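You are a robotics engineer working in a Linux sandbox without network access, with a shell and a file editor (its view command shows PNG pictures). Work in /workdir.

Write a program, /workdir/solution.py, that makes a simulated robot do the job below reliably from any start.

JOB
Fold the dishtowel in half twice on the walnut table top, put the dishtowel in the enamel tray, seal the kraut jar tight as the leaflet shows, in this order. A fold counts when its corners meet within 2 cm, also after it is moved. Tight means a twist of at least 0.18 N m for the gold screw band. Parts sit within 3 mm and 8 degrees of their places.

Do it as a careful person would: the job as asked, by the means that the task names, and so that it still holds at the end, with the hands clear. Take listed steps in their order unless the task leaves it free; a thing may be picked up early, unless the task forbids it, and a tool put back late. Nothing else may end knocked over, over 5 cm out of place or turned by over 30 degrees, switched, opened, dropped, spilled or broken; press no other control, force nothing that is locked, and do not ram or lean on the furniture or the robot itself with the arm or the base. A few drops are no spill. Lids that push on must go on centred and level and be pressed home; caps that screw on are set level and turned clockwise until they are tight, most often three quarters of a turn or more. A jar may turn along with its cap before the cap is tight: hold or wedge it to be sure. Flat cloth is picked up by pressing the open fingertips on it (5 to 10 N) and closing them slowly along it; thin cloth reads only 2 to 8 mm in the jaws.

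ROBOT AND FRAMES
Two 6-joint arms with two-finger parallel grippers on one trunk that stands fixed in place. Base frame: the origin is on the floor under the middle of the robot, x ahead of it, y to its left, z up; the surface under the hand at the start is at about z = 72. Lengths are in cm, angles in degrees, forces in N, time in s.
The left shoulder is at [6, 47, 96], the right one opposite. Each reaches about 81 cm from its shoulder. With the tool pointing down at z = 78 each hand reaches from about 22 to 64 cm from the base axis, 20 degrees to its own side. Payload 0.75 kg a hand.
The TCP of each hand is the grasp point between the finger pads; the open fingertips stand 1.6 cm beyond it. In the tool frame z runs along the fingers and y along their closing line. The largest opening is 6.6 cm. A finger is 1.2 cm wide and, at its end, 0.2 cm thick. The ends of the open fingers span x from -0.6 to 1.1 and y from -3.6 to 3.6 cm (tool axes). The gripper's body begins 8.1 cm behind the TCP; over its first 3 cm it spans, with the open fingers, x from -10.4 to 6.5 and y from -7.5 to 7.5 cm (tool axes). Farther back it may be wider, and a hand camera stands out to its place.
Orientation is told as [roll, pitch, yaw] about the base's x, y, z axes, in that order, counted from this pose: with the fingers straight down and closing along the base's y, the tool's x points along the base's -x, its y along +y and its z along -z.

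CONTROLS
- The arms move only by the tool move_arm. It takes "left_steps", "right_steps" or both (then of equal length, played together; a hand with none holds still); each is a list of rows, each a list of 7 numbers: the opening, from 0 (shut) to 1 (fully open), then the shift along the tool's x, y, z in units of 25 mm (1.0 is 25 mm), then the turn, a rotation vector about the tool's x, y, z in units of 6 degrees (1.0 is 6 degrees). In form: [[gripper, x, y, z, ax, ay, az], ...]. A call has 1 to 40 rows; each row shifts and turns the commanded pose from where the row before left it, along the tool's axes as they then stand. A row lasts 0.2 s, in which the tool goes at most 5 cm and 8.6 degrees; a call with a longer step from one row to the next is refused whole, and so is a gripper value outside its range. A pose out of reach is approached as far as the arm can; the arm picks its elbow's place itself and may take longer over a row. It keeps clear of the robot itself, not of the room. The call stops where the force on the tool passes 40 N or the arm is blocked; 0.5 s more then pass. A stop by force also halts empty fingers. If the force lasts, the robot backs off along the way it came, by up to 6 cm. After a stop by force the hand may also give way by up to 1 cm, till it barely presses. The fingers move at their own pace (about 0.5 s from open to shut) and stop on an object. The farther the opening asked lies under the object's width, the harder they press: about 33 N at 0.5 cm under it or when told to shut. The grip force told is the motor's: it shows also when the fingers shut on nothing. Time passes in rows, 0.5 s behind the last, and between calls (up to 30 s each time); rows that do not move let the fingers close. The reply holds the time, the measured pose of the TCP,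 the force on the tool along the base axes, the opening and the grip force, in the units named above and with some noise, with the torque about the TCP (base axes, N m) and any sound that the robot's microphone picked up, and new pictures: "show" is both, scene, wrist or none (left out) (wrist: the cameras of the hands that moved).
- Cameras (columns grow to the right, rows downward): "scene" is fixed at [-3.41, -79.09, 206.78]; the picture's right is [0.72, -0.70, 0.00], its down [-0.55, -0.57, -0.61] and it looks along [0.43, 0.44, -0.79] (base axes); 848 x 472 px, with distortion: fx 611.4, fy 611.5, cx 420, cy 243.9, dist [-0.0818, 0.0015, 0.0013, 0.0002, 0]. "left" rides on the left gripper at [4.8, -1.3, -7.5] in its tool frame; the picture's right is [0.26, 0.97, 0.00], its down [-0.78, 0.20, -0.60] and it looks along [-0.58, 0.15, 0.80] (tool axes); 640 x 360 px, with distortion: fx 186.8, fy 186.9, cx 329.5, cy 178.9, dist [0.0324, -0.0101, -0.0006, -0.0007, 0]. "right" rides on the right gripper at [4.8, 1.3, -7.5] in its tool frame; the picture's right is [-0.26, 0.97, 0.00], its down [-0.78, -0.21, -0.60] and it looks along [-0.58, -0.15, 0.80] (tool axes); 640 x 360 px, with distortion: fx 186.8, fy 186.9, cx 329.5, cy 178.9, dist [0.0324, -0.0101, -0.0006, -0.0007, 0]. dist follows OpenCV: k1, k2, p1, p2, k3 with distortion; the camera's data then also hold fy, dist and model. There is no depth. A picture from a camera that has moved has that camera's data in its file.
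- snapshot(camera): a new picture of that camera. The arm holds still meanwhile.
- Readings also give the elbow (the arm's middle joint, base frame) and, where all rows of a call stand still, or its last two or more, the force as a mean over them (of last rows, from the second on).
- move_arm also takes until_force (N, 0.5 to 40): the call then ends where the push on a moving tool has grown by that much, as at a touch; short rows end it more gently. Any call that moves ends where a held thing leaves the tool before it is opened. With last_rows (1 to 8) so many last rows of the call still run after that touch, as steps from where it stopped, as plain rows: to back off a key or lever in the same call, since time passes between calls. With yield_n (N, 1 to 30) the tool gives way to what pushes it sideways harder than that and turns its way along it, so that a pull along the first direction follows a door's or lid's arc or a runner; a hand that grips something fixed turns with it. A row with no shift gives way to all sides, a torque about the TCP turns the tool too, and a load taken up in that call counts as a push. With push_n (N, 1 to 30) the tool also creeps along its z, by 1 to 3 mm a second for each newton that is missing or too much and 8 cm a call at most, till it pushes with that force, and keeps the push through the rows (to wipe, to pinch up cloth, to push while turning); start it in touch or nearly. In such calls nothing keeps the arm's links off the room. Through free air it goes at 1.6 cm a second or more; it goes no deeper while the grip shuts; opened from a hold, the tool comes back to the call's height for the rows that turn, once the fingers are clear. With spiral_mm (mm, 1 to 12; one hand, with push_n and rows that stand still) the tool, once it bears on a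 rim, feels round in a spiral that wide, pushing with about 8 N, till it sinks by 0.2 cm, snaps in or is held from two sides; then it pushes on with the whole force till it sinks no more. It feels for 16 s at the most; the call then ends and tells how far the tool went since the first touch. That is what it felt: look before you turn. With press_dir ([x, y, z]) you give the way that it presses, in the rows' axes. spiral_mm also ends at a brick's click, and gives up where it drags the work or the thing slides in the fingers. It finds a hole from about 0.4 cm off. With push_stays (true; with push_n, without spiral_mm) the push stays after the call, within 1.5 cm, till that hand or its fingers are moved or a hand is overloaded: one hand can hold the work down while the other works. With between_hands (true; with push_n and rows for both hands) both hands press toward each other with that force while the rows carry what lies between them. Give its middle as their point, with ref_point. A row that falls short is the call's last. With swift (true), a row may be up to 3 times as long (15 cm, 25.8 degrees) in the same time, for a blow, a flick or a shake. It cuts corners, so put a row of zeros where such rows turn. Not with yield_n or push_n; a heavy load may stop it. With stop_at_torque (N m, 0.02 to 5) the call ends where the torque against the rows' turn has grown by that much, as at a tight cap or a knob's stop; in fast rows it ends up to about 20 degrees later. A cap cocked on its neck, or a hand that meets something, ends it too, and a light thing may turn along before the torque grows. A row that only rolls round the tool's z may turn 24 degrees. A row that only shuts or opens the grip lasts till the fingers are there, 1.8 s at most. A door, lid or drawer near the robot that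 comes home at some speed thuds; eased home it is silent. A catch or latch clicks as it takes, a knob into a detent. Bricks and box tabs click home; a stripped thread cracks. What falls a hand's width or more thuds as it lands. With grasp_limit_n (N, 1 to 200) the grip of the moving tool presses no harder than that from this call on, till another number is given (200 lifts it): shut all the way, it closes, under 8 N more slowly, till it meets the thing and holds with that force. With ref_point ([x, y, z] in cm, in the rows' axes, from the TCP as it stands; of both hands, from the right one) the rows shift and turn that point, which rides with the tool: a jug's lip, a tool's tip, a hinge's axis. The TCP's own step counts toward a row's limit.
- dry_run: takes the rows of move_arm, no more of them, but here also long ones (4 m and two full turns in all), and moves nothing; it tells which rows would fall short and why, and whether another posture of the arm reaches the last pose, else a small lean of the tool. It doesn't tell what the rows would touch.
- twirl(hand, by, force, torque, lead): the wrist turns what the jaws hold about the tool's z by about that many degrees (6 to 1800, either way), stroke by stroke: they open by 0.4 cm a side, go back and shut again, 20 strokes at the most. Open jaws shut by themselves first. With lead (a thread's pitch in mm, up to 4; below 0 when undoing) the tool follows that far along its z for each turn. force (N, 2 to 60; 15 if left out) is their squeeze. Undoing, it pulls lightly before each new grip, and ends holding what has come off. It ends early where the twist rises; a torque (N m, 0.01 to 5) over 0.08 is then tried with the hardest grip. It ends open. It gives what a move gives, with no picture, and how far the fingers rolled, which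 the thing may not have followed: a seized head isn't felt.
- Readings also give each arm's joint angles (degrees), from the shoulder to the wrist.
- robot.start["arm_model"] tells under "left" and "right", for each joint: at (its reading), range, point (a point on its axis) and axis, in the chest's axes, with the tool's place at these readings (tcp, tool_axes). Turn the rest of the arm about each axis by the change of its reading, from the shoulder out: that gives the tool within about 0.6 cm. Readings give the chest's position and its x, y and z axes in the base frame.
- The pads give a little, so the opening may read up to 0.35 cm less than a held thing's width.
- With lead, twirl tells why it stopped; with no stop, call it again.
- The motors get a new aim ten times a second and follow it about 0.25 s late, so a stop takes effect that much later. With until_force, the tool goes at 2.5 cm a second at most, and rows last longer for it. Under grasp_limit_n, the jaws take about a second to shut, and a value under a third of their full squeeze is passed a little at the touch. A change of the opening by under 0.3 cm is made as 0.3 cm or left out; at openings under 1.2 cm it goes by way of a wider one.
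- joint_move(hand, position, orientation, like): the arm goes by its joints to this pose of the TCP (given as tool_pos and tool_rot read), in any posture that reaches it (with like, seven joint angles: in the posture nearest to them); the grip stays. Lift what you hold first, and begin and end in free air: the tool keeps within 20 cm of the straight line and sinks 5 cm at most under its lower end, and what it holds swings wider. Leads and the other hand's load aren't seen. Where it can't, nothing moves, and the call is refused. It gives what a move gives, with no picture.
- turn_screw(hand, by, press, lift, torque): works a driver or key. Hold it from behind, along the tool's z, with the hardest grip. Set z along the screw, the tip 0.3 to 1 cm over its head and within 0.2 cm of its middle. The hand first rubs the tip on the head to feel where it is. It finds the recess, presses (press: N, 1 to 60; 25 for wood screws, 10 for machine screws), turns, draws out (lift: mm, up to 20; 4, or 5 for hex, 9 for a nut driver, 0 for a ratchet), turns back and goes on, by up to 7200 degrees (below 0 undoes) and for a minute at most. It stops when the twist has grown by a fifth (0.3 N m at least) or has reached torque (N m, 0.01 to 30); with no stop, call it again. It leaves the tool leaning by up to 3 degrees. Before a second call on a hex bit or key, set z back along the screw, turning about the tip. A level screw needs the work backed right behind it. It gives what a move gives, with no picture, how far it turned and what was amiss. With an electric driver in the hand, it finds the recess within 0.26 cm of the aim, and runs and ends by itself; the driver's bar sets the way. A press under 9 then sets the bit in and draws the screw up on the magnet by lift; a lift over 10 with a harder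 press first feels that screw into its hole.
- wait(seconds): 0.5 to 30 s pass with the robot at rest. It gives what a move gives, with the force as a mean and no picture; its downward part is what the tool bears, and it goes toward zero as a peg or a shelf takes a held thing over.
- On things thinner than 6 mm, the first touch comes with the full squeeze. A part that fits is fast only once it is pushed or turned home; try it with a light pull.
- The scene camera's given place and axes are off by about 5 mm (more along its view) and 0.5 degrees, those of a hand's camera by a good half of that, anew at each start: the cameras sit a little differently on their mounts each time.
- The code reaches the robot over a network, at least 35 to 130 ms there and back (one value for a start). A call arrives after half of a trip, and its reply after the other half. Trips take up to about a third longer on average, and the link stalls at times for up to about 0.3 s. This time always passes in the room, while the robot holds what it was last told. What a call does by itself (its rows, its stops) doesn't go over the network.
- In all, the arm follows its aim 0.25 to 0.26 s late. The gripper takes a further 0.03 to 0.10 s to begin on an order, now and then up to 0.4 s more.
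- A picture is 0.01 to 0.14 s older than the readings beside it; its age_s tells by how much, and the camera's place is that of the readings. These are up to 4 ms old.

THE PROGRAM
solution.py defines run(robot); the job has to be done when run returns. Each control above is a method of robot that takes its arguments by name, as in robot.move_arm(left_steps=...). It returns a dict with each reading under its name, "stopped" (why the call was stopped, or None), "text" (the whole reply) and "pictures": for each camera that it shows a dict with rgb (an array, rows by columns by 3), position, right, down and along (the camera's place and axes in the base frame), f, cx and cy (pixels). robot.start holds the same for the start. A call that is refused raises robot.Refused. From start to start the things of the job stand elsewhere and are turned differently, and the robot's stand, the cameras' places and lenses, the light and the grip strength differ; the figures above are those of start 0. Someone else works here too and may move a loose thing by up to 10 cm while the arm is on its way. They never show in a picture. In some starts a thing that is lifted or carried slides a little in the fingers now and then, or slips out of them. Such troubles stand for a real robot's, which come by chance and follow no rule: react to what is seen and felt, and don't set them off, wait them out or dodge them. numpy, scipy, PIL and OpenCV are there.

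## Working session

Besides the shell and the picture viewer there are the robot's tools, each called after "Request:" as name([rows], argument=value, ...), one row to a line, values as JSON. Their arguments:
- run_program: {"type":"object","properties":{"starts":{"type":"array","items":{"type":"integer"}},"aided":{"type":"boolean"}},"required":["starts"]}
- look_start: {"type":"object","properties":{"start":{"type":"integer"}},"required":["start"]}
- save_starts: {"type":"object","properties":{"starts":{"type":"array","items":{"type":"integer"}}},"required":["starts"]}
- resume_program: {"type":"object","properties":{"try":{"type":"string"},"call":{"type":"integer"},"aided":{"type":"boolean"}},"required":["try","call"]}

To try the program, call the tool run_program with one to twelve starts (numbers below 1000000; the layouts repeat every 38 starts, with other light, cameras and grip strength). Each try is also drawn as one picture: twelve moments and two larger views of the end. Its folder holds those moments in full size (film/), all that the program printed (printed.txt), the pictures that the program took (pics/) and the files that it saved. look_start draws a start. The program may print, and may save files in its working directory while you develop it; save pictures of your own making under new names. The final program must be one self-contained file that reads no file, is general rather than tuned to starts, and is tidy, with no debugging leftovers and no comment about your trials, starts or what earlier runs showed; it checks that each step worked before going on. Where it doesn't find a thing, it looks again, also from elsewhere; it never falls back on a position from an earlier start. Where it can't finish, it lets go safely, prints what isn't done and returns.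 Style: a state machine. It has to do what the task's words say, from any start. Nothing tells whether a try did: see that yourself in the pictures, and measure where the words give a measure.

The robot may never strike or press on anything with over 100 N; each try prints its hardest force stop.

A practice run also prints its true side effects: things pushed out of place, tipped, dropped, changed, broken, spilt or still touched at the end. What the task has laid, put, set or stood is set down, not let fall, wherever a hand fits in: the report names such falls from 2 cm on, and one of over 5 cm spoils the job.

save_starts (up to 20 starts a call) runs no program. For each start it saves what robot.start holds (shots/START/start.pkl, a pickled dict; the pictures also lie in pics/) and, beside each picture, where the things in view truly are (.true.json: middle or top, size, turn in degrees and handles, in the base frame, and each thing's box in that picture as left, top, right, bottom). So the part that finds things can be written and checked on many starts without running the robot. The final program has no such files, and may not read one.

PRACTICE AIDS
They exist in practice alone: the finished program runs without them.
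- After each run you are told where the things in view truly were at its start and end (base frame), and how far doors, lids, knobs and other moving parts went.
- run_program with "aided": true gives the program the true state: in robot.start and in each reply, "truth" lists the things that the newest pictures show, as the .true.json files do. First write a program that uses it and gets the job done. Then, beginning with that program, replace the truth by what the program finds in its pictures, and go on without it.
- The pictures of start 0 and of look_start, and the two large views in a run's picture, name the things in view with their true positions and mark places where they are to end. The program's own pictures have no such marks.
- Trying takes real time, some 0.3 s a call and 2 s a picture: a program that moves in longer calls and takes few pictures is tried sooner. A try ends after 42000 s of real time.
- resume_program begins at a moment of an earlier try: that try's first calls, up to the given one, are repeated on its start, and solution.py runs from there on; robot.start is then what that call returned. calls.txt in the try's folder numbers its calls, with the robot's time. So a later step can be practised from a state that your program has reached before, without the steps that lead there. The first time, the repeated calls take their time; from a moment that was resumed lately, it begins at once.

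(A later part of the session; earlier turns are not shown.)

View /workdir/v/a.png

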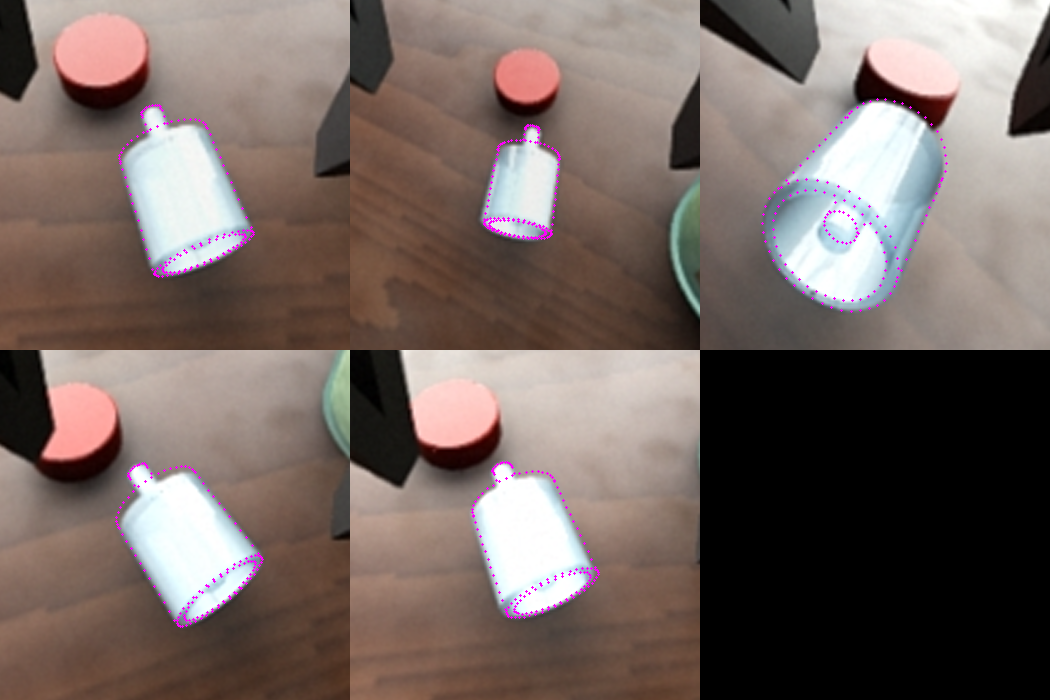

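```bash
cd /workdir; sed -n 1,25p src/h_towel.py; sed -n 138,292p src/h_towel.py
```

```text
# ---------------------------------------------------------------- the towel

LENGTH, WIDTH = 40.2, 29.8      # of the open towel
BREADTH = 14.5                  # of the strip that the first fold makes
PINCH = 5.0                     # from the ends of the first crease to the hands that hold it
TUCK = 5.3                      # how much cloth they gather there
DEPTH = 2.4                     # how far a finger reaches under an edge
INSET = 5.5                     # from the corners to where the strip's end is held
OVERHANG = 4.5                  # of those corners beyond the fingers
HEM = WIDTH / 2 - 4             # from the open towel's middle line to where it is pulled by
SCOOP = 2.8                     # how far a finger reaches under the second crease
TRAIL = 33.5                    # from the hand that drags the strip to its other end
PERK = 10                       # how far the left hand tips the first crease up while it hangs
SLIDE_ROLL, LAND_ROLL, SCOOP_ROLL, CLASP_ROLL = 46, 35, 42, 56      # how far the right hand is rolled over

# The way of the finger under the strip: distance from the open edge, depth under the end, and swing of the hand.
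ROUND_THE_CORNER = ((12.1, 2.2, 5), (11.7, 2, 30), (11.1, 1.8, 55), (10.3, 1.8, 75), (9.3, 1.8, 87))
# The way of the hand that leaves the packet in the tray: place along the packet, height, roll and opening.
OUT_OF_THE_TRAY = ((-0.8, 1.8, 12, 1.5), (-0.8, 1.8, 12, 3.5), (-2.1, 3.5, 25, 3.5), (-3.8, 5, 25, 3.5), (-3.8, 9, 10, JAWS))


def level(v):
    return np.asarray(v, float) * (1, 1, 0)

    def __init__(self, handler):
        self.handler, self.rig, self.scene = handler, handler.rig, handler.scene
        self.left, self.right = self.rig.arms
        self.patch = None                           # the towel, strip or packet, as it lies
        self.near = self.strip = self.laid = None   # where the towel, the strip and the packet are to lie
        self.tipped = {}                            # the tilts of the hands on the first crease
        self.inset = INSET

    def clearance(self, patch, overhang=1.5):
        """How far a patch is from the nearest thing, or from hanging over the table's edge."""
        points = patch.points()
        self.scene.forget_hand()
        return min(self.scene.gaps(points).min(), points[:, 0].min() - self.scene.near_edge + overhang)

    def fits(self, arm, way):
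        return arm.stretch(*way[:2]) > 3 and self.scene.room(way[:2], way[2]) >= 0 and arm.reaches(*way[:2])

    def rolled_way(self, point, heading, roll, opening=0.0):
        """As tip_way for the right hand, with as much of the roll as its reach and the tray allow."""
        ways = [tip_way(point, heading, roll * share, 0, opening) for share in np.linspace(1, 0.05, 20)]
        body = hand_points(round(opening, 1))[0]
        body = body[body[:, 2] < -1]
        for way in ways:
            if self.right.stretch(*way[:2]) > 4.2 and self.scene.boxes["tray"].distance(body @ way[1].T + way[0]).min() > 0.4:
                return way
        return eased(self.right, ways[-1])

    def least_tilt(self, arm, point, heading, opening):
        """How far a hand has to be tipped, for reach and room, with both fingertips at a point; or None."""
        for tilt in (*range(0, 44, 3), -4, -8):
            way = tip_way(above(point, 0.3), heading, 0, tilt, opening)
            if arm.stretch(*way[:2]) > 3.6 and self.fits(arm, way):
                return tilt
        return None

    def look_down(self, arm, spot, distance=24, steep=10, heading=None):
        return self.handler.look_at(arm, above(spot, 0), distance, steep, bearing(spot - arm.shoulder) if heading is None else heading)

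    def find(self, views):
        middle, axes, contrast = find_rectangle(views, "towel", (WIDTH, LENGTH), TABLE, ((14, -50), (82, 45)))
        if contrast < 0.5:
            raise Trouble("the towel is not to be seen lying open")
        self.patch = Patch(middle, bearing(axes[:, 1]), LENGTH, WIDTH).placed(views).placed(views)

    def leans_on(self, body, views):
        """Whether the towel is drawn back from a body that stands within its outline, so that it rests against it."""
        towel, points = self.patch, grid(body.middle - 3.5, body.middle + 3.5, 0.25, TABLE + 0.1).reshape(-1, 3)
        within = np.abs((points - towel.middle) @ np.c_[towel.along, towel.across]) < (LENGTH / 2 - 0.8, WIDTH / 2 - 0.8)
        points, bare = points[within.all(1) & (body.distance(points) > 0.5)], 0
        for view in views * bool(len(points)):
            likeness, seen = from_above([view], points, "towel")
            hidden = body.hides(points, view.eye) | body.moved(UP * 0.4).hides(points, view.eye)
            bare += np.count_nonzero((likeness < 0.15) & (seen > 0.02) & ~hidden)
        return bare > 15

    # Planning the folds

    def holds(self, patch, offset=0.0):
        """For each hand its point on a line along the patch, and its heading."""
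        return {arm: (patch.at(side * (LENGTH / 2 - PINCH), offset), patch.heading - 90 - 90 * side)
                for arm, side in ((self.left, 1), (self.right, -1))}

    def tilts(self, patch, offset=0.0, opening=TUCK):
        """How each hand has to be tipped to stand on a line along the patch; or None."""
        self.scene.forget_hand()
        tilts = {arm: self.least_tilt(arm, *hold, opening) for arm, hold in self.holds(patch, offset).items()}
        return None if None in tilts.values() else tilts

    def pinch_place(self):
        """Where the towel is best pulled to, for both hands to stand upright on its middle line; or None."""
        start, options = self.patch, []
        for back, aside in itertools.product(range(0, 15, 2), range(-6, 7, 2)):
            goal, way = (Patch(start.middle + share * np.array([-back, aside, 0]), start.heading, LENGTH, WIDTH) for share in (1, 0.5))
            if abs(aside) <= back and (not back or (self.clearance(goal, 3) > 0.3 and self.clearance(way, 3) > 0)):
                if (tilts := self.tilts(goal)) and (not back or (self.tilts(start, HEM, 3) and self.tilts(goal, HEM, 3))):
                    options.append((max(map(abs, tilts.values())) + 3 * bool(back) + 0.2 * (back + abs(aside)), goal))
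                    if options[0][0] == 0:
                        break
        return min(options, key=lambda option: option[0], default=(0, None))[1]

    def landing_roll(self, end, heading):
        """How far the right hand can roll over where it lays one end of the strip on the other."""
        ways = {roll: tip_way(above(end - DEPTH * toward(heading), 1.0), heading - 90, -roll) for roll in range(LAND_ROLL, -50, -3)}
        return next((roll for roll, way in ways.items() if self.right.stretch(*way[:2]) > 4.2), -60)

    def second_place(self, strip):
        """Cost and place for the strip's left end during the second fold: near the right hand, off the tray."""
        options = []
        for drag in range(2, 26, 2):
            end = strip.at(LENGTH / 2 - drag)
            gap = self.scene.boxes["tray"].distance(Patch(end - 20 * strip.along, strip.heading, 1, BREADTH).points()).min()
            if gap < 1:
                break
            options.append((LAND_ROLL - self.landing_roll(end, strip.heading) + 6 * (gap < 6) + 0.1 * drag, end))
        return min(options, key=lambda option: option[0], default=(99, None))

    def strip_place(self, towel):
        """Where the first fold is best laid; or None."""
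        options = []
        for x, y, heading in itertools.product(np.arange(31, 50, 1.5), np.arange(-7, 7.1, 1), (82, 90, 98)):
            strip = Patch((x, towel.middle[1] + y, 0), heading, LENGTH + 1.4, BREADTH + 1)
            if (gap := self.clearance(strip)) > 0.4:
                cost = 8 * max(2.5 - gap, 0) + 0.4 * abs(x - 35.5) + 0.5 * abs(y) + 0.2 * abs(heading - 90)
                options.append((cost + self.second_place(strip)[0], Patch(strip.middle, heading, LENGTH, BREADTH)))
        for _, strip in sorted(options, key=lambda option: option[0]):
            ends = [tip_way(above(strip.at(1.8 - LENGTH / 2, BREADTH / 2 - inset), 0.4), strip.heading - 90, 33, 0, opening)
                    for inset, opening in ((INSET, 0), (INSET, JAWS), (BREADTH - 5, JAWS))]
            if all(self.fits(self.right, way) for way in ends):
                return strip
        return None

    def plan(self):
        """Choose the places for the first fold. Returns whether there is room for it."""
        self.near = self.pinch_place()
        self.strip = self.near and self.strip_place(self.near)
        if self.strip: log('plan', (self.near.middle - self.patch.middle)[:2], list(self.tilts(self.near).values()), self.strip.middle[:2], self.strip.heading, round(self.clearance(self.strip), 1), round(self.second_place(self.strip)[0])) #DEV
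        return bool(self.strip)

    # The first fold

    def stroke(self, arm, goal, offset):
        """Poses over and on the towel at which a hand begins and ends a slide, with the least tilt."""
        side, options = np.sign(arm.shoulder[1]), []
        self.scene.forget_hand()
        for inset, swung in itertools.product((PINCH, PINCH + 4), (90, 45)):
            stands = [(patch.at(side * (LENGTH / 2 - inset), offset), patch.heading - 90 - swung * side) for patch in (self.patch, goal)]
            if None not in (tilts := [self.least_tilt(arm, *stand, 3) for stand in stands]):
                options.append((max(tilts), [eased(arm, tip_way(above(point, height), heading, 0, tilt, 3))
                                             for (point, heading), tilt in zip(stands, tilts) for height in (7, 0.3)]))
        if not options:
            raise Trouble("there is no room for a hand on the towel")
        return min(options, key=lambda option: option[0])[1]

    def slide(self, goal, offset):
        """Press both hands on a line along the towel, and slide them as the towel would go to another place."""
        ways = {arm: self.stroke(arm, goal, offset) for arm in self.rig.arms}
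        for arm in ways:
            self.handler.travel(arm, ways[arm][0][:2], 3)
        self.rig.move({arm: [first, pressing(first, 6), pressing(last, 6), last, over] for arm, (_, first, over, last) in ways.items()},
                      speed=6, free=False)

    def draw_near(self):
        """Pull the towel by its near hem to where it is to be pinched."""
        if norm(self.near.middle - self.patch.middle) > 1:
            self.slide(self.near, HEM)
            self.patch = self.near

    def smooth(self):
        """Pull the towel's two halves apart, so that a ridge along its middle opens."""
        for side in (-1, 1):
            with contextlib.suppress(Trouble):
                self.slide(Patch(self.patch.at(0, 4.5 * side), self.patch.heading, LENGTH, WIDTH), 6.5 * side)
            note(self, 'raised') #DEV
```

```bash
cd /workdir; sed -n 325,396p src/h_towel.py; python3 dev/fa.py 047 2>&1 | tail -40
```

```text
        else:
            raise Trouble("the towel does not come up in the fingers")
        POP.clear(); moved(self) #DEV
        self.check_pinch([rig.look(arm) for arm in rig.arms])

    def check_pinch(self, views):
        """Both hems must have come in alike, and the ridge must run on beyond each hand."""
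        hems = Patch(self.patch.middle, self.patch.heading, LENGTH, WIDTH - TUCK).sides(0.02)[::2]
        far, near = (WIDTH / 2 - self.to_edge(views, hem) for hem in hems)
        log('hems near', near, 'far', far) #DEV
        if np.any(near + far > 6.1) or np.any(np.abs(near - far) > 1.5):
            raise Trouble("the fingers have gathered the towel unevenly")
        for view, (point, heading) in zip(views, self.holds(self.patch).values()):
            beyond = above(point, 1.5) - grid((2.5, -1.5), (4.1, 1.6), 0.25, 0) @ turn(UP * heading).T
            towel, seen = from_above([view], beyond, "towel")
            log('ridge', round(np.mean(towel[seen > 0.02] > 0.25), 2)) #DEV
            if np.mean(towel[seen > 0.02] > 0.25) < 0.48:
                raise Trouble("an end of the towel has turned up")

    def crease_ways(self, middle, heading, height, roll=0.0):
        """For both hands the pose that holds the first crease taut over a line.

        In the air the left hand tips the crease's end up: drooping, it would tuck the lower corner under.
        """
        line, ways = Patch(middle, heading, 0, 0), {}
        for arm, (point, facing) in self.holds(line).items():
            perk = PERK * (arm is self.left and height > 5)
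            point = above(point + (0.35 + 0.035 * perk) * unit(point - line.middle), height)
            ways[arm] = eased(arm, tip_way(point, facing, roll * np.sign(arm.shoulder[1]), self.tipped[arm] - perk))
        return ways

    def move_both(self, stages, **options):
        self.rig.move({arm: [stage[arm] for stage in stages] for arm in self.rig.arms}, free=False, **options)
        if min(arm.width for arm in self.rig.arms) < 0.1:
            raise Trouble("the towel has slipped out")

    def lay_strip(self):
        """Lift the pinched line till the sheet hangs doubled, and lay the sheet down away from the robot."""
        tip = self.right.goal[0] + FINGER * self.right.goal[1][:, 2]
        start = Patch(tip + (LENGTH / 2 - PINCH) * self.patch.along, self.patch.heading, 0, 0)
        strip, hang = self.strip, WIDTH / 2 - 2
        way, turning = strip.at(0, BREADTH / 2 + 3.6) - start.middle, strip.heading - start.heading
        self.move_both([self.crease_ways(start.middle, start.heading, height) for height in (4, hang / 2, hang + 2)], speed=9)
        self.move_both([self.crease_ways(start.middle + way * share, start.heading + turning * share, hang + height, -10 * share)
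                        for share, height in ((0.2, 4), (0.7, 4), (1, 2))], speed=10, still=3)
        laying = (-3.6, hang + 1.2, -10), (-0.6, hang - 1.8, -10), (3.4, hang - 4.5, 0), (11.3, 3, 0), (13.3, 0.8, 0)
        self.move_both([self.crease_ways(strip.at(0, BREADTH / 2 - inset), strip.heading, height, roll) for inset, height, roll in laying],
                       speed=8)
        self.patch = strip
        note(self, 'laid') #DEV
        breadths = self.to_edge([self.rig.look(arm) for arm in self.rig.arms], strip.sides()[2])
        log('breadths', breadths) #DEV
        if np.abs(breadths - 13).max() > 2.5:
            raise Trouble("the doubled towel does not lie straight")

    # The second fold

    def under_way(self, inset, depth, swung, opening=JAWS, height=0.4):
        """The right hand with a finger under the strip, this far from its open edge and from its right end."""
        point = self.patch.at(depth - LENGTH / 2, BREADTH / 2 - inset)
        return self.rolled_way(above(point, height), self.patch.heading - swung, SLIDE_ROLL, opening)

    def corner_inset(self):
        """How far the strip's corner is to the side of the lower fingertip."""
        view, offsets = self.rig.look(self.right), grid((-6, 0), (6, 10), 0.1, 0)
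        towel, seen = from_above([view], above(lower_tip(self.right), 1.5) + offsets @ turn(UP * self.patch.heading).T, "towel")
        cloth = offsets[ndimage.binary_opening((towel > 0.5) & (seen > 0.02), iterations=3)]
        if len(cloth) < 400:
            raise Trouble("the strip's end is not at the fingers")
        log('corner', cloth[np.argmax(cloth @ (-0.8, 1, 0))][:2]) #DEV
        return cloth[np.argmax(cloth @ (-0.8, 1, 0)), 1]

047 24  laid L [1.3 0.1] R [1.2 0.2] grip R [1.2 0.2] cor ['-1.7', '4.9'] lerr ['-0.49', '0.58'] | pk L [1.4 0.2] R [-0.4  0.1] flap [ 0.5 -0.2] 1.5 | end [0.2 0.2] 1.4
047 30  laid L [ 1.5 -0.1] R [1.1 0.3] grip R [0.7 0.3] cor ['-1.6', '4.8'] lerr ['-0.11', '-0.04'] | pk L [ 1.6 -0. ] R [-0.2  0.1] flap [0.2 0. ] 1.6 | end [-0.4  0.1] 1.2
047 32  laid L [ 1.4 -0.1] R [1.1 0.4] grip R [0.8 0.6] cor ['-1.4', '4.4'] lerr ['0.34', '0.15'] | pk L [ 1.4 -0.2] R [-0.2  0.3] flap [0.7 0. ] 1.7 | end [0.3 0.1] 1.5
047 49  laid L [1.5 0.5] R [1.1 0.5] grip R [0.6 0.4] cor ['-1.6', '4.5'] lerr ['-0.23', '0.15'] | pk L [1.6 0.4] R [-0.2  0.2] flap [-0.2  0.6] 1.6 | end [-0.4  0.8] 1.1
047 51  laid L [1.5 0.1] R [1.3 0.3] grip R [0.7 0.4] cor ['-1.4', '4.1'] lerr ['-0.04', '-0.15'] | pk L [1.6 0. ] R [-0.4  0.4] flap [0.4 0.1] 1.5 | end [-0.2  0.2] 1.3
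047 68  laid L [ 1.5 -0.2] R [1.1 0.4] grip R [0.4 0.3] cor ['-1.2', '3.'] lerr ['-0.45', '0.1'] | pk L [1.2 0.2] R [-0.4  0.7] flap [ 0.2 -0.2] 1.6 | end [-0.1 -0.2] 1.1
047 69  laid L [1.6 0.8] R [1.  0.6] grip R [0.6 0.1] cor ['-1.', '4.8'] lerr ['0.03', '0.81'] | pk L [1.6 0.8] R [-0.4  0.4] flap [0.4 0.3] 1.7 | end [-0.4  0.6] 1.3
047 70  laid L [ 1.8 -0.5] R [1.5 1.3] grip R [0.8 0.7] cor ['-0.6', '3.2'] lerr ['0.36', '-0.18'] | pk L [ 1.8 -0.6] R [-0.6  0.4] flap [ 0.1 -0.6] 1.9 | end [ 0.1 -0.6] 1.9
047 89  laid L [1.4 0.2] R [1.  0.5] grip R [0.4 0.3] cor ['-1.1', '2.6'] lerr ['-0.29', '-0.02'] | pk L [1.2 0.4] R [-0.3  0.3] flap [-0.  -0.2] 1.3 | end [-0.3 -0.2] 1.2
047 107 laid L [1.7 0.2] R [1.1 0.6] grip R [0.6 0.2] cor ['-0.9', '3.'] lerr ['-0.04', '0.47'] | pk L [1.8 0. ] R [-0.5  0.4] flap [ 0.6 -0.4] 1.9 | end [ 0.  -0.2] 1.5
```

```bash
cd /workdir; grep -h TRIAL runs/047_start3/log.txt runs/047_start5/log.txt | cut -c1-220; grep -n "release(\|grip_opening\|GRIPS\|nominal_load\|snug\|idle_twist" src/*.py dev/z2.py dev/mockj.py dev/harness.py; cat dev/ed.py; cat dev/p1.py; cat dev/harness.py
```

```text
[26 t55] TRIAL 0 2.5 14 0 dz 0.01 -0.05 -0.04 f -0.3 14.4 w 2.42 2.34 z [72.0, 72.4] [73.9, 74.3] 0 bz -0.21
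[37 t71] TRIAL 0 8 14 0 dz -0.01 -0.05 -0.05 f -0.5 21.3 w 4.7 1.42 z [72.0, 72.4] [72.0, 72.4] 0 bz -0.2
[48 t88] TRIAL 30 8 14 0 dz 0.11 0.06 0.12 f -0.7 22.7 w 3.54 2.34 z [72.0, 72.4] [73.9, 74.3] 0 bz -0.19
[58 t103] TRIAL 0 8 200 1 dz 0.01 -0.04 -0.04 f -1.1 20.1 w 4.46 4.66 z [72.0, 72.4] [72.0, 72.4] 0 bz -0.2
[69 t118] TRIAL 30 8 200 1 dz 0.1 0.06 0.09 f 1.6 20.3 w 4.51 4.54 z [72.0, 72.4] [72.0, 72.4] 0 bz -0.18
[79 t133] TRIAL 0 4 14 2 dz 0.03 -0.04 -0.05 f -1.5 14.2 w 0.42 0.42 z [72.0, 72.4] [74.0, 74.4] 0 bz -0.21
[91 t151] TRIAL 30 4 14 2 dz 0.1 0.07 0.08 f 3.0 16.7 w 0.29 0.3 z [72.0, 72.4] [73.4, 73.9] 1 bz -0.2
[103 t173] TRIAL 0 14 14 0 dz -0.02 -0.07 -0.08 f -1.9 24.2 w 6.0 2.48 z [72.0, 72.4] [72.0, 72.4] 0 bz -0.2
[114 t189] TRIAL 30 2.5 14 0 dz 0.1 0.1 0.05 f 3.1 20.6 w 3.81 2.32 z [72.0, 72.4] [73.3, 73.8] 1 bz -0.19
[29 t62] TRIAL 0 8 7 0 dz 0.18 0.13 0.12 f 8.7 32.8 w 6.16 3.58 z [72.0, 72.4] [72.0, 72.4] 0 bz 0.11
[40 t80] TRIAL 20 5 14 0 dz 0.26 0.23 0.23 f 9.9 27.8 w 5.96 3.38 z [72.0, 72.4] [72.0, 72.4] 0 bz 0.08
[51 t96] TRIAL 0 5 200 1 dz 0.16 0.13 0.11 f 4.1 23.2 w 4.72 4.6 z [72.0, 72.4] [72.0, 72.4] 0 bz 0.09
[62 t119] TRIAL -20 8 14 0 dz 0.05 0.01 0.02 f -0.4 19.1 w 4.16 0.0 z [72.0, 72.4] [72.0, 72.4] 0 bz 0.12
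[73 t138] TRIAL 20 14 25 0 dz 0.28 0.23 0.28 f 3.7 36.2 w 6.24 0.0 z [72.0, 72.4] [72.0, 72.4] 0 bz 0.08
[84 t152] TRIAL 0 2 200 2 dz 0.16 0.15 0.14 f 4.5 19.0 w 0.38 0.36 z [72.0, 72.5] [73.7, 74.2] 0 bz 0.12
[96 t170] TRIAL 0 5 14 0 dz 0.19 0.13 0.14 f 1.0 23.3 w 4.82 2.06 z [72.0, 72.4] [72.0, 72.4] 0 bz 0.11
[107 t184] TRIAL 20 5 200 1 dz 0.24 0.25 0.28 f 13.7 6.9 w 4.52 4.48 z [72.0, 72.4] [72.0, 72.4] 0 bz 0.08
[118 t200] TRIAL 0 2.5 14 0 dz 0.17 0.15 0.13 f 2.0 18.1 w 4.44 1.36 z [72.0, 72.4] [72.0, 72.4] 0 bz 0.09
src/f_hand.py:5:GRIPS = {       # radius, the stretch of the body's height that the fingertips may take, and the force
src/f_hand.py:14:def grip_opening(name):
src/f_hand.py:15:    return min(2 * GRIPS[name][0] + 1.4, JAWS)
src/f_hand.py:18:def nominal_load(name, slant, deeper=0.0):
src/f_hand.py:20:    _, low, high, _ = GRIPS[name]
src/f_hand.py:130:        opening, options = grip_opening(load.name), []
src/f_hand.py:146:                load = nominal_load(body.name, slant, deeper)
src/f_hand.py:154:        body, (radius, _, _, force) = self.scene.bodies[name], GRIPS[name]
src/f_hand.py:156:        view = self.travel(arm, raised(pose, hover), grip_opening(name), look=True)
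src/f_hand.py:174:            self.release(name)
src/f_hand.py:182:        return self.arm.width > GRIPS[self.load.name][0]
src/f_hand.py:201:    def release(self, name, gap=1.2):
src/f_hand.py:203:        opening = min(max(self.arm.width, 2 * GRIPS[name][0]) + gap, JAWS)
src/f_hand.py:243:        self.release(target.name)
src/f_hand.py:254:        self.release(body.name)
src/f_hand.py:300:        self.release("jar")
src/g_seal.py:22:        self.turned, self.idle_twist, self.snug = 0, None, False
src/g_seal.py:184:        self.handler.release(self.part, 0.6 if self.part == "weight" else 1.2)
src/g_seal.py:197:        if self.idle_twist is None:
src/g_seal.py:198:            self.idle_twist = np.clip(arm.torque[2], 0.05, 0.15)
src/g_seal.py:202:        return TIGHT if rig.stopped and "torque" in rig.stopped else arm.torque[2] - self.idle_twist
src/g_seal.py:205:        """One stroke of screwing the band on, or of tightening it once it is snug. Returns whether it is tight."""
src/g_seal.py:210:            handler.pick(nominal_load("band", 0), self.upright(band.at(GRIPS["band"][1]), 155))
src/g_seal.py:212:        tight = self.snug and any(self.twist(15, 4, push) >= TIGHT for push in (11, 15, 18))
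src/g_seal.py:213:        self.snug = False
src/g_seal.py:214:        while arm.q[5] > -140 and not (tight or self.snug):
src/g_seal.py:215:            self.snug = self.twist(min(arm.q[5] + 160, 60 if self.turned > 300 else 110), 15, 6) > 0.09 or self.turned > 620
def sub(f,a,b,n=1):
    p='/workdir/src/'+f; s=open(p).read(); assert s.count(a)>=1,(f,a); assert n==0 or s.count(a)==n,(f,a,s.count(a)); open(p,'w').write(s.replace(a,b))
def between(f,a,b,new):
    p='/workdir/src/'+f; s=open(p).read(); i=s.index(a); j=s.index(b,i) if b else len(s); open(p,'w').write(s[:i]+new+s[j:])
MODES={}; FRESH=range(1000); LOOK=[]; KEYS=[]; PLAN={}; POP={}; SHORT=0
def moved(f): pass


# ================================================================ DEV HARNESS
import os, pickle, time, traceback
np.set_printoptions(precision=2, suppress=True, linewidth=200)
START = int(os.getcwd().split("start")[-1].split("_")[0]) if "start" in os.getcwd() else -1
LOGF = open('log.txt', 'w') if START >= 0 else None
NAMES=dict(weight='stoneware pickle weight',gasket='orange jar gasket',lid='white airlock lid',band='gold screw band',bung='black rubber bung',chamber='clear airlock chamber',bell='green airlock bell',cap='red airlock cap',jar='kraut jar',board='airlock parts board',tray='enamel tray',towel='dishtowel',leaflet='kraut jar leaflet',table='walnut table top')
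class Tap:
    def __init__(s, r): s.r = r; s.start = r.start; s.Refused = r.Refused; s.log = [('start', {}, r.start, None)]; s.last = r.start; s.T = {}; s.rig = None; s.up(r.start); s.kept = []
    def up(s, r):
        for t in r.get('truth') or []: s.T[t['name']] = t
    def __getattr__(s, n):
        def f(**k):
            r = getattr(s.r, n)(**k); s.up(r)
            s.log.append((n, k, r, [(a.aim.copy(), a.goal, a.band.copy()) for a in s.rig.arms] if s.rig else None))
            if 'time_s' in r: s.last = r
            if r.get('stopped'): log('   STOP', r['stopped'][:150])
            for key in r:
                if 'out of reach' in key: log('   SHORT', key[:10], str(r[key])[:200])
                if any(w in key for w in ('sound', 'heard', 'click', 'microphone')): log('   SOUND', key, r[key])
            return r
        return f
TAP = None
class Saver(pickle.Pickler):
    def persistent_id(s,o):
        if isinstance(o,Tap): return 'tap'
        if isinstance(o,View): return 'view'
        if isinstance(o,type) and globals().get(o.__name__) is o: return 'c'+o.__name__
class Loader(pickle.Unpickler):
    def persistent_load(s,k): return TAP if k=='tap' else None if k=='view' else globals()[k[1:]]
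def log(*a):
    if a and a[0]=='STATE' and LOGF and hasattr(TAP,'job'):
        os.makedirs('st',exist_ok=True)
        with open(f'st/{len(TAP.log)-1}_{a[1]}.pkl','wb') as f: Saver(f).dump((TAP.job,TAP.T))
    if LOGF: print(f"[{len(TAP.log)-1} t{TAP.last['time_s']:.0f}]" if TAP else '', *a, file=LOGF, flush=True)
def describe(b):
    t = TAP.T.get(NAMES.get(b.name))
    return f"{b.name} {b.middle.round(1)} lean {b.lean:.0f} m{b.merit:.2f}" + (f" err {b.middle - t['centre']} T{t['tilt']}" if t else '')
def true_offset(n):
    t, j = TAP.T.get(NAMES[n]), TAP.T.get('kraut jar')
    return t and j and f"{np.subtract(t['centre'], j['centre'])[:2]} z{t['foot_top_z'][0] - 72:.1f} T{t['tilt']}"
def keep(sealer, views, base):
    h = sealer.handler
    TAP.kept.append((len(TAP.log) - 1, sealer.part, base.name, [(v.arm.name, v.eye.copy()) for v in views], {n: (b.foot, b.axis) for n, b in h.scene.bodies.items()}, h.load and (h.held().foot, h.held().axis)))
def cached_calibration(rig, force=False):
    f = f'/workdir/dev/cal/{START}.v2'
    if os.path.exists(f) and not force:
        cal, features, tray = pickle.load(open(f, 'rb')); views = []
        for a, c in zip(rig.arms, cal): a.offsets, a.sag, a.mount, a.white = c
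    else:
        views = survey(rig); features = calibrate(rig.arms, views)
        for a in rig.arms: balance_white(a, views)
        s = Scene(); s.add_tray(views); tray = s.boxes['tray']; tray = tray.middle, tray.half * 2, tray.axes
        pickle.dump(([(a.offsets, a.sag, a.mount, a.white) for a in rig.arms], features, tray), open(f, 'wb'))
    pickle.dump([(a.offsets, a.sag, a.mount) for a in rig.arms], open('cal.pkl', 'wb'))
    for a in rig.arms: a.goal = a.pose
    scene = Scene(); scene.boxes |= find_leaflet(features); scene.boxes['tray'] = Tray(*tray)
    return scene, views
def run(robot):
    global TAP
    TAP = Tap(robot)
    try: experiment(TAP)
    except Exception: log(traceback.format_exc()); print(traceback.format_exc()[-80:])
    finally: pickle.dump(TAP.log, open('log.pkl', 'wb')); pickle.dump(TAP.kept, open('kept.pkl', 'wb'))
def new_rig(tap):
    tap.rig = Rig(tap); return tap.rig
```

```bash
cd /workdir; for d in runs/036_start* runs/035_start*; do grep -n "" $d/log.txt | awk '/inspected gasket/{f=1} f&&/gripped|load |TROUBLE|let go/{print} /let go/{if(f) exit}' | sed -E 's/^[0-9]+://; s/\[ *-?[0-9.]+ +-?[0-9.]+ +-?[0-9.]+ *\]//g' | cut -c1-70 | head -5 | tr '\n' '|' | sed "s#^#$(basename $d) #"; echo; done 2>/dev/null | cut -c1-330
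```

```text
036_start11 [144 t367] gripped 4.99|[145 t368] load   merit 1.06 w 4.99 gasket  lean 1 m1.06 err  T0|[146 t373] TROUBLE fetch a move was cut short: stopped in row 17 (left|[159 t407] gripped 0.0|[162 t411] TROUBLE fetch the gasket is not in the fingers|
036_start12 [128 t348] gripped 4.97|[129 t349] load   merit 0.99 w 4.97 gasket  lean 1 m0.99 err  T0|[130 t352] TROUBLE fetch a move was cut short: stopped in row 6 (left |[143 t383] gripped 2.35|[146 t387] TROUBLE fetch the gasket is not in the fingers|

036_start15 [176 t438] gripped 4.95|[177 t440] load   merit 1.05 w 4.95 gasket  lean 1 m1.05 err  T0|[181 t449] load   merit 0.76 w 4.95 gasket  lean 1 m0.76 err  T1|[189 t459] let go [0. 0.] z11.3 T2|
036_start17 [122 t317] gripped 4.97|[123 t318] load   merit 1.01 w 4.97 gasket  lean 0 m1.01 err  T0|[127 t326] load   merit 0.68 w 4.97 gasket  lean 0 m0.68 err  T0|[137 t338] let go [0. 0.] z11.2 T3|
036_start21 [210 t441] gripped 4.97|[211 t443] load   merit 0.99 w 4.97 gasket  lean 0 m0.99 err  T0|[215 t450] load   merit 0.78 w 4.97 gasket  lean 0 m0.78 err  T1|[225 t462] let go [0.  0.1] z11.2 T3|
036_start26 [140 t359] gripped 4.94|[141 t361] load   merit 1.06 w 4.94 gasket  lean 0 m1.06 err  T0|[145 t368] load   merit 0.76 w 4.94 gasket  lean 1 m0.76 err  T1|[155 t381] let go [ 0.  -0.1] z11.1 T4|
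036_start29 [168 t419] gripped 4.95|[169 t421] load   merit 1.05 w 4.95 gasket  lean 0 m1.05 err  T0|[173 t428] load   merit 0.87 w 4.95 gasket  lean 1 m0.87 err  T0|[183 t440] let go [ 0.1 -0.1] z11.1 T3|

036_start33 [211 t451] gripped 4.97|[212 t452] load   merit 0.99 w 4.97 gasket  lean 1 m0.99 err  T0|[216 t460] load   merit 0.79 w 4.97 gasket  lean 1 m0.79 err  T1|[226 t473] let go [-0.2  0.1] z11.2 T4|

036_start39 [152 t378] gripped 4.95|[153 t379] load   merit 1.02 w 4.95 gasket  lean 1 m1.02 err  T1|[157 t387] load   merit 0.7 w 4.95 gasket  lean 0 m0.70 err  T1|[167 t399] let go [ 0.1 -0.1] z11.1 T4|
035_start0 [134 t306] gripped 5.03|[135 t307] load   merit 1.06 w 5.03 gasket  lean 1 m1.06 err  T0|[139 t315] load   merit 0.71 w 5.03 gasket  lean 1 m0.71 err  T0|[149 t327] let go [ 0.1 -0.2] z11.1 T5|
035_start1 [133 t304] gripped 4.95|[134 t305] load   merit 0.95 w 4.95 gasket  lean 1 m0.95 err  T0|[138 t313] load   merit 0.68 w 4.95 gasket  lean 0 m0.68 err  T1|[148 t326] let go [-0.3 -0.2] z11.1 T5|
035_start11 [132 t303] gripped 4.94|[133 t304] load   merit 1.05 w 4.94 gasket  lean 1 m1.05 err  T0|[134 t309] TROUBLE fetch a move was cut short: stopped in row 19 (left|[143 t322] load   merit 0.27 w 0.0 gasket  lean 3 m0.27 err  T42|[143 t322] TROUBLE line_up the gasket has slipped out|


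035_start3 [136 t314] gripped 4.94|[137 t315] load   merit 1.03 w 4.94 gasket  lean 0 m1.03 err  T0|[141 t322] load   merit 0.92 w 4.94 gasket  lean 3 m0.92 err  T2|[151 t336] let go [-0.1  0. ] z11.1 T3|



035_start7 [126 t300] gripped 4.95|[127 t301] load   merit 1.0 w 4.95 gasket  lean 0 m1.00 err  T0|[131 t309] load   merit 0.73 w 4.95 gasket  lean 0 m0.73 err  T0|[141 t321] let go [-0.1  0.1] z11.1 T4|
```

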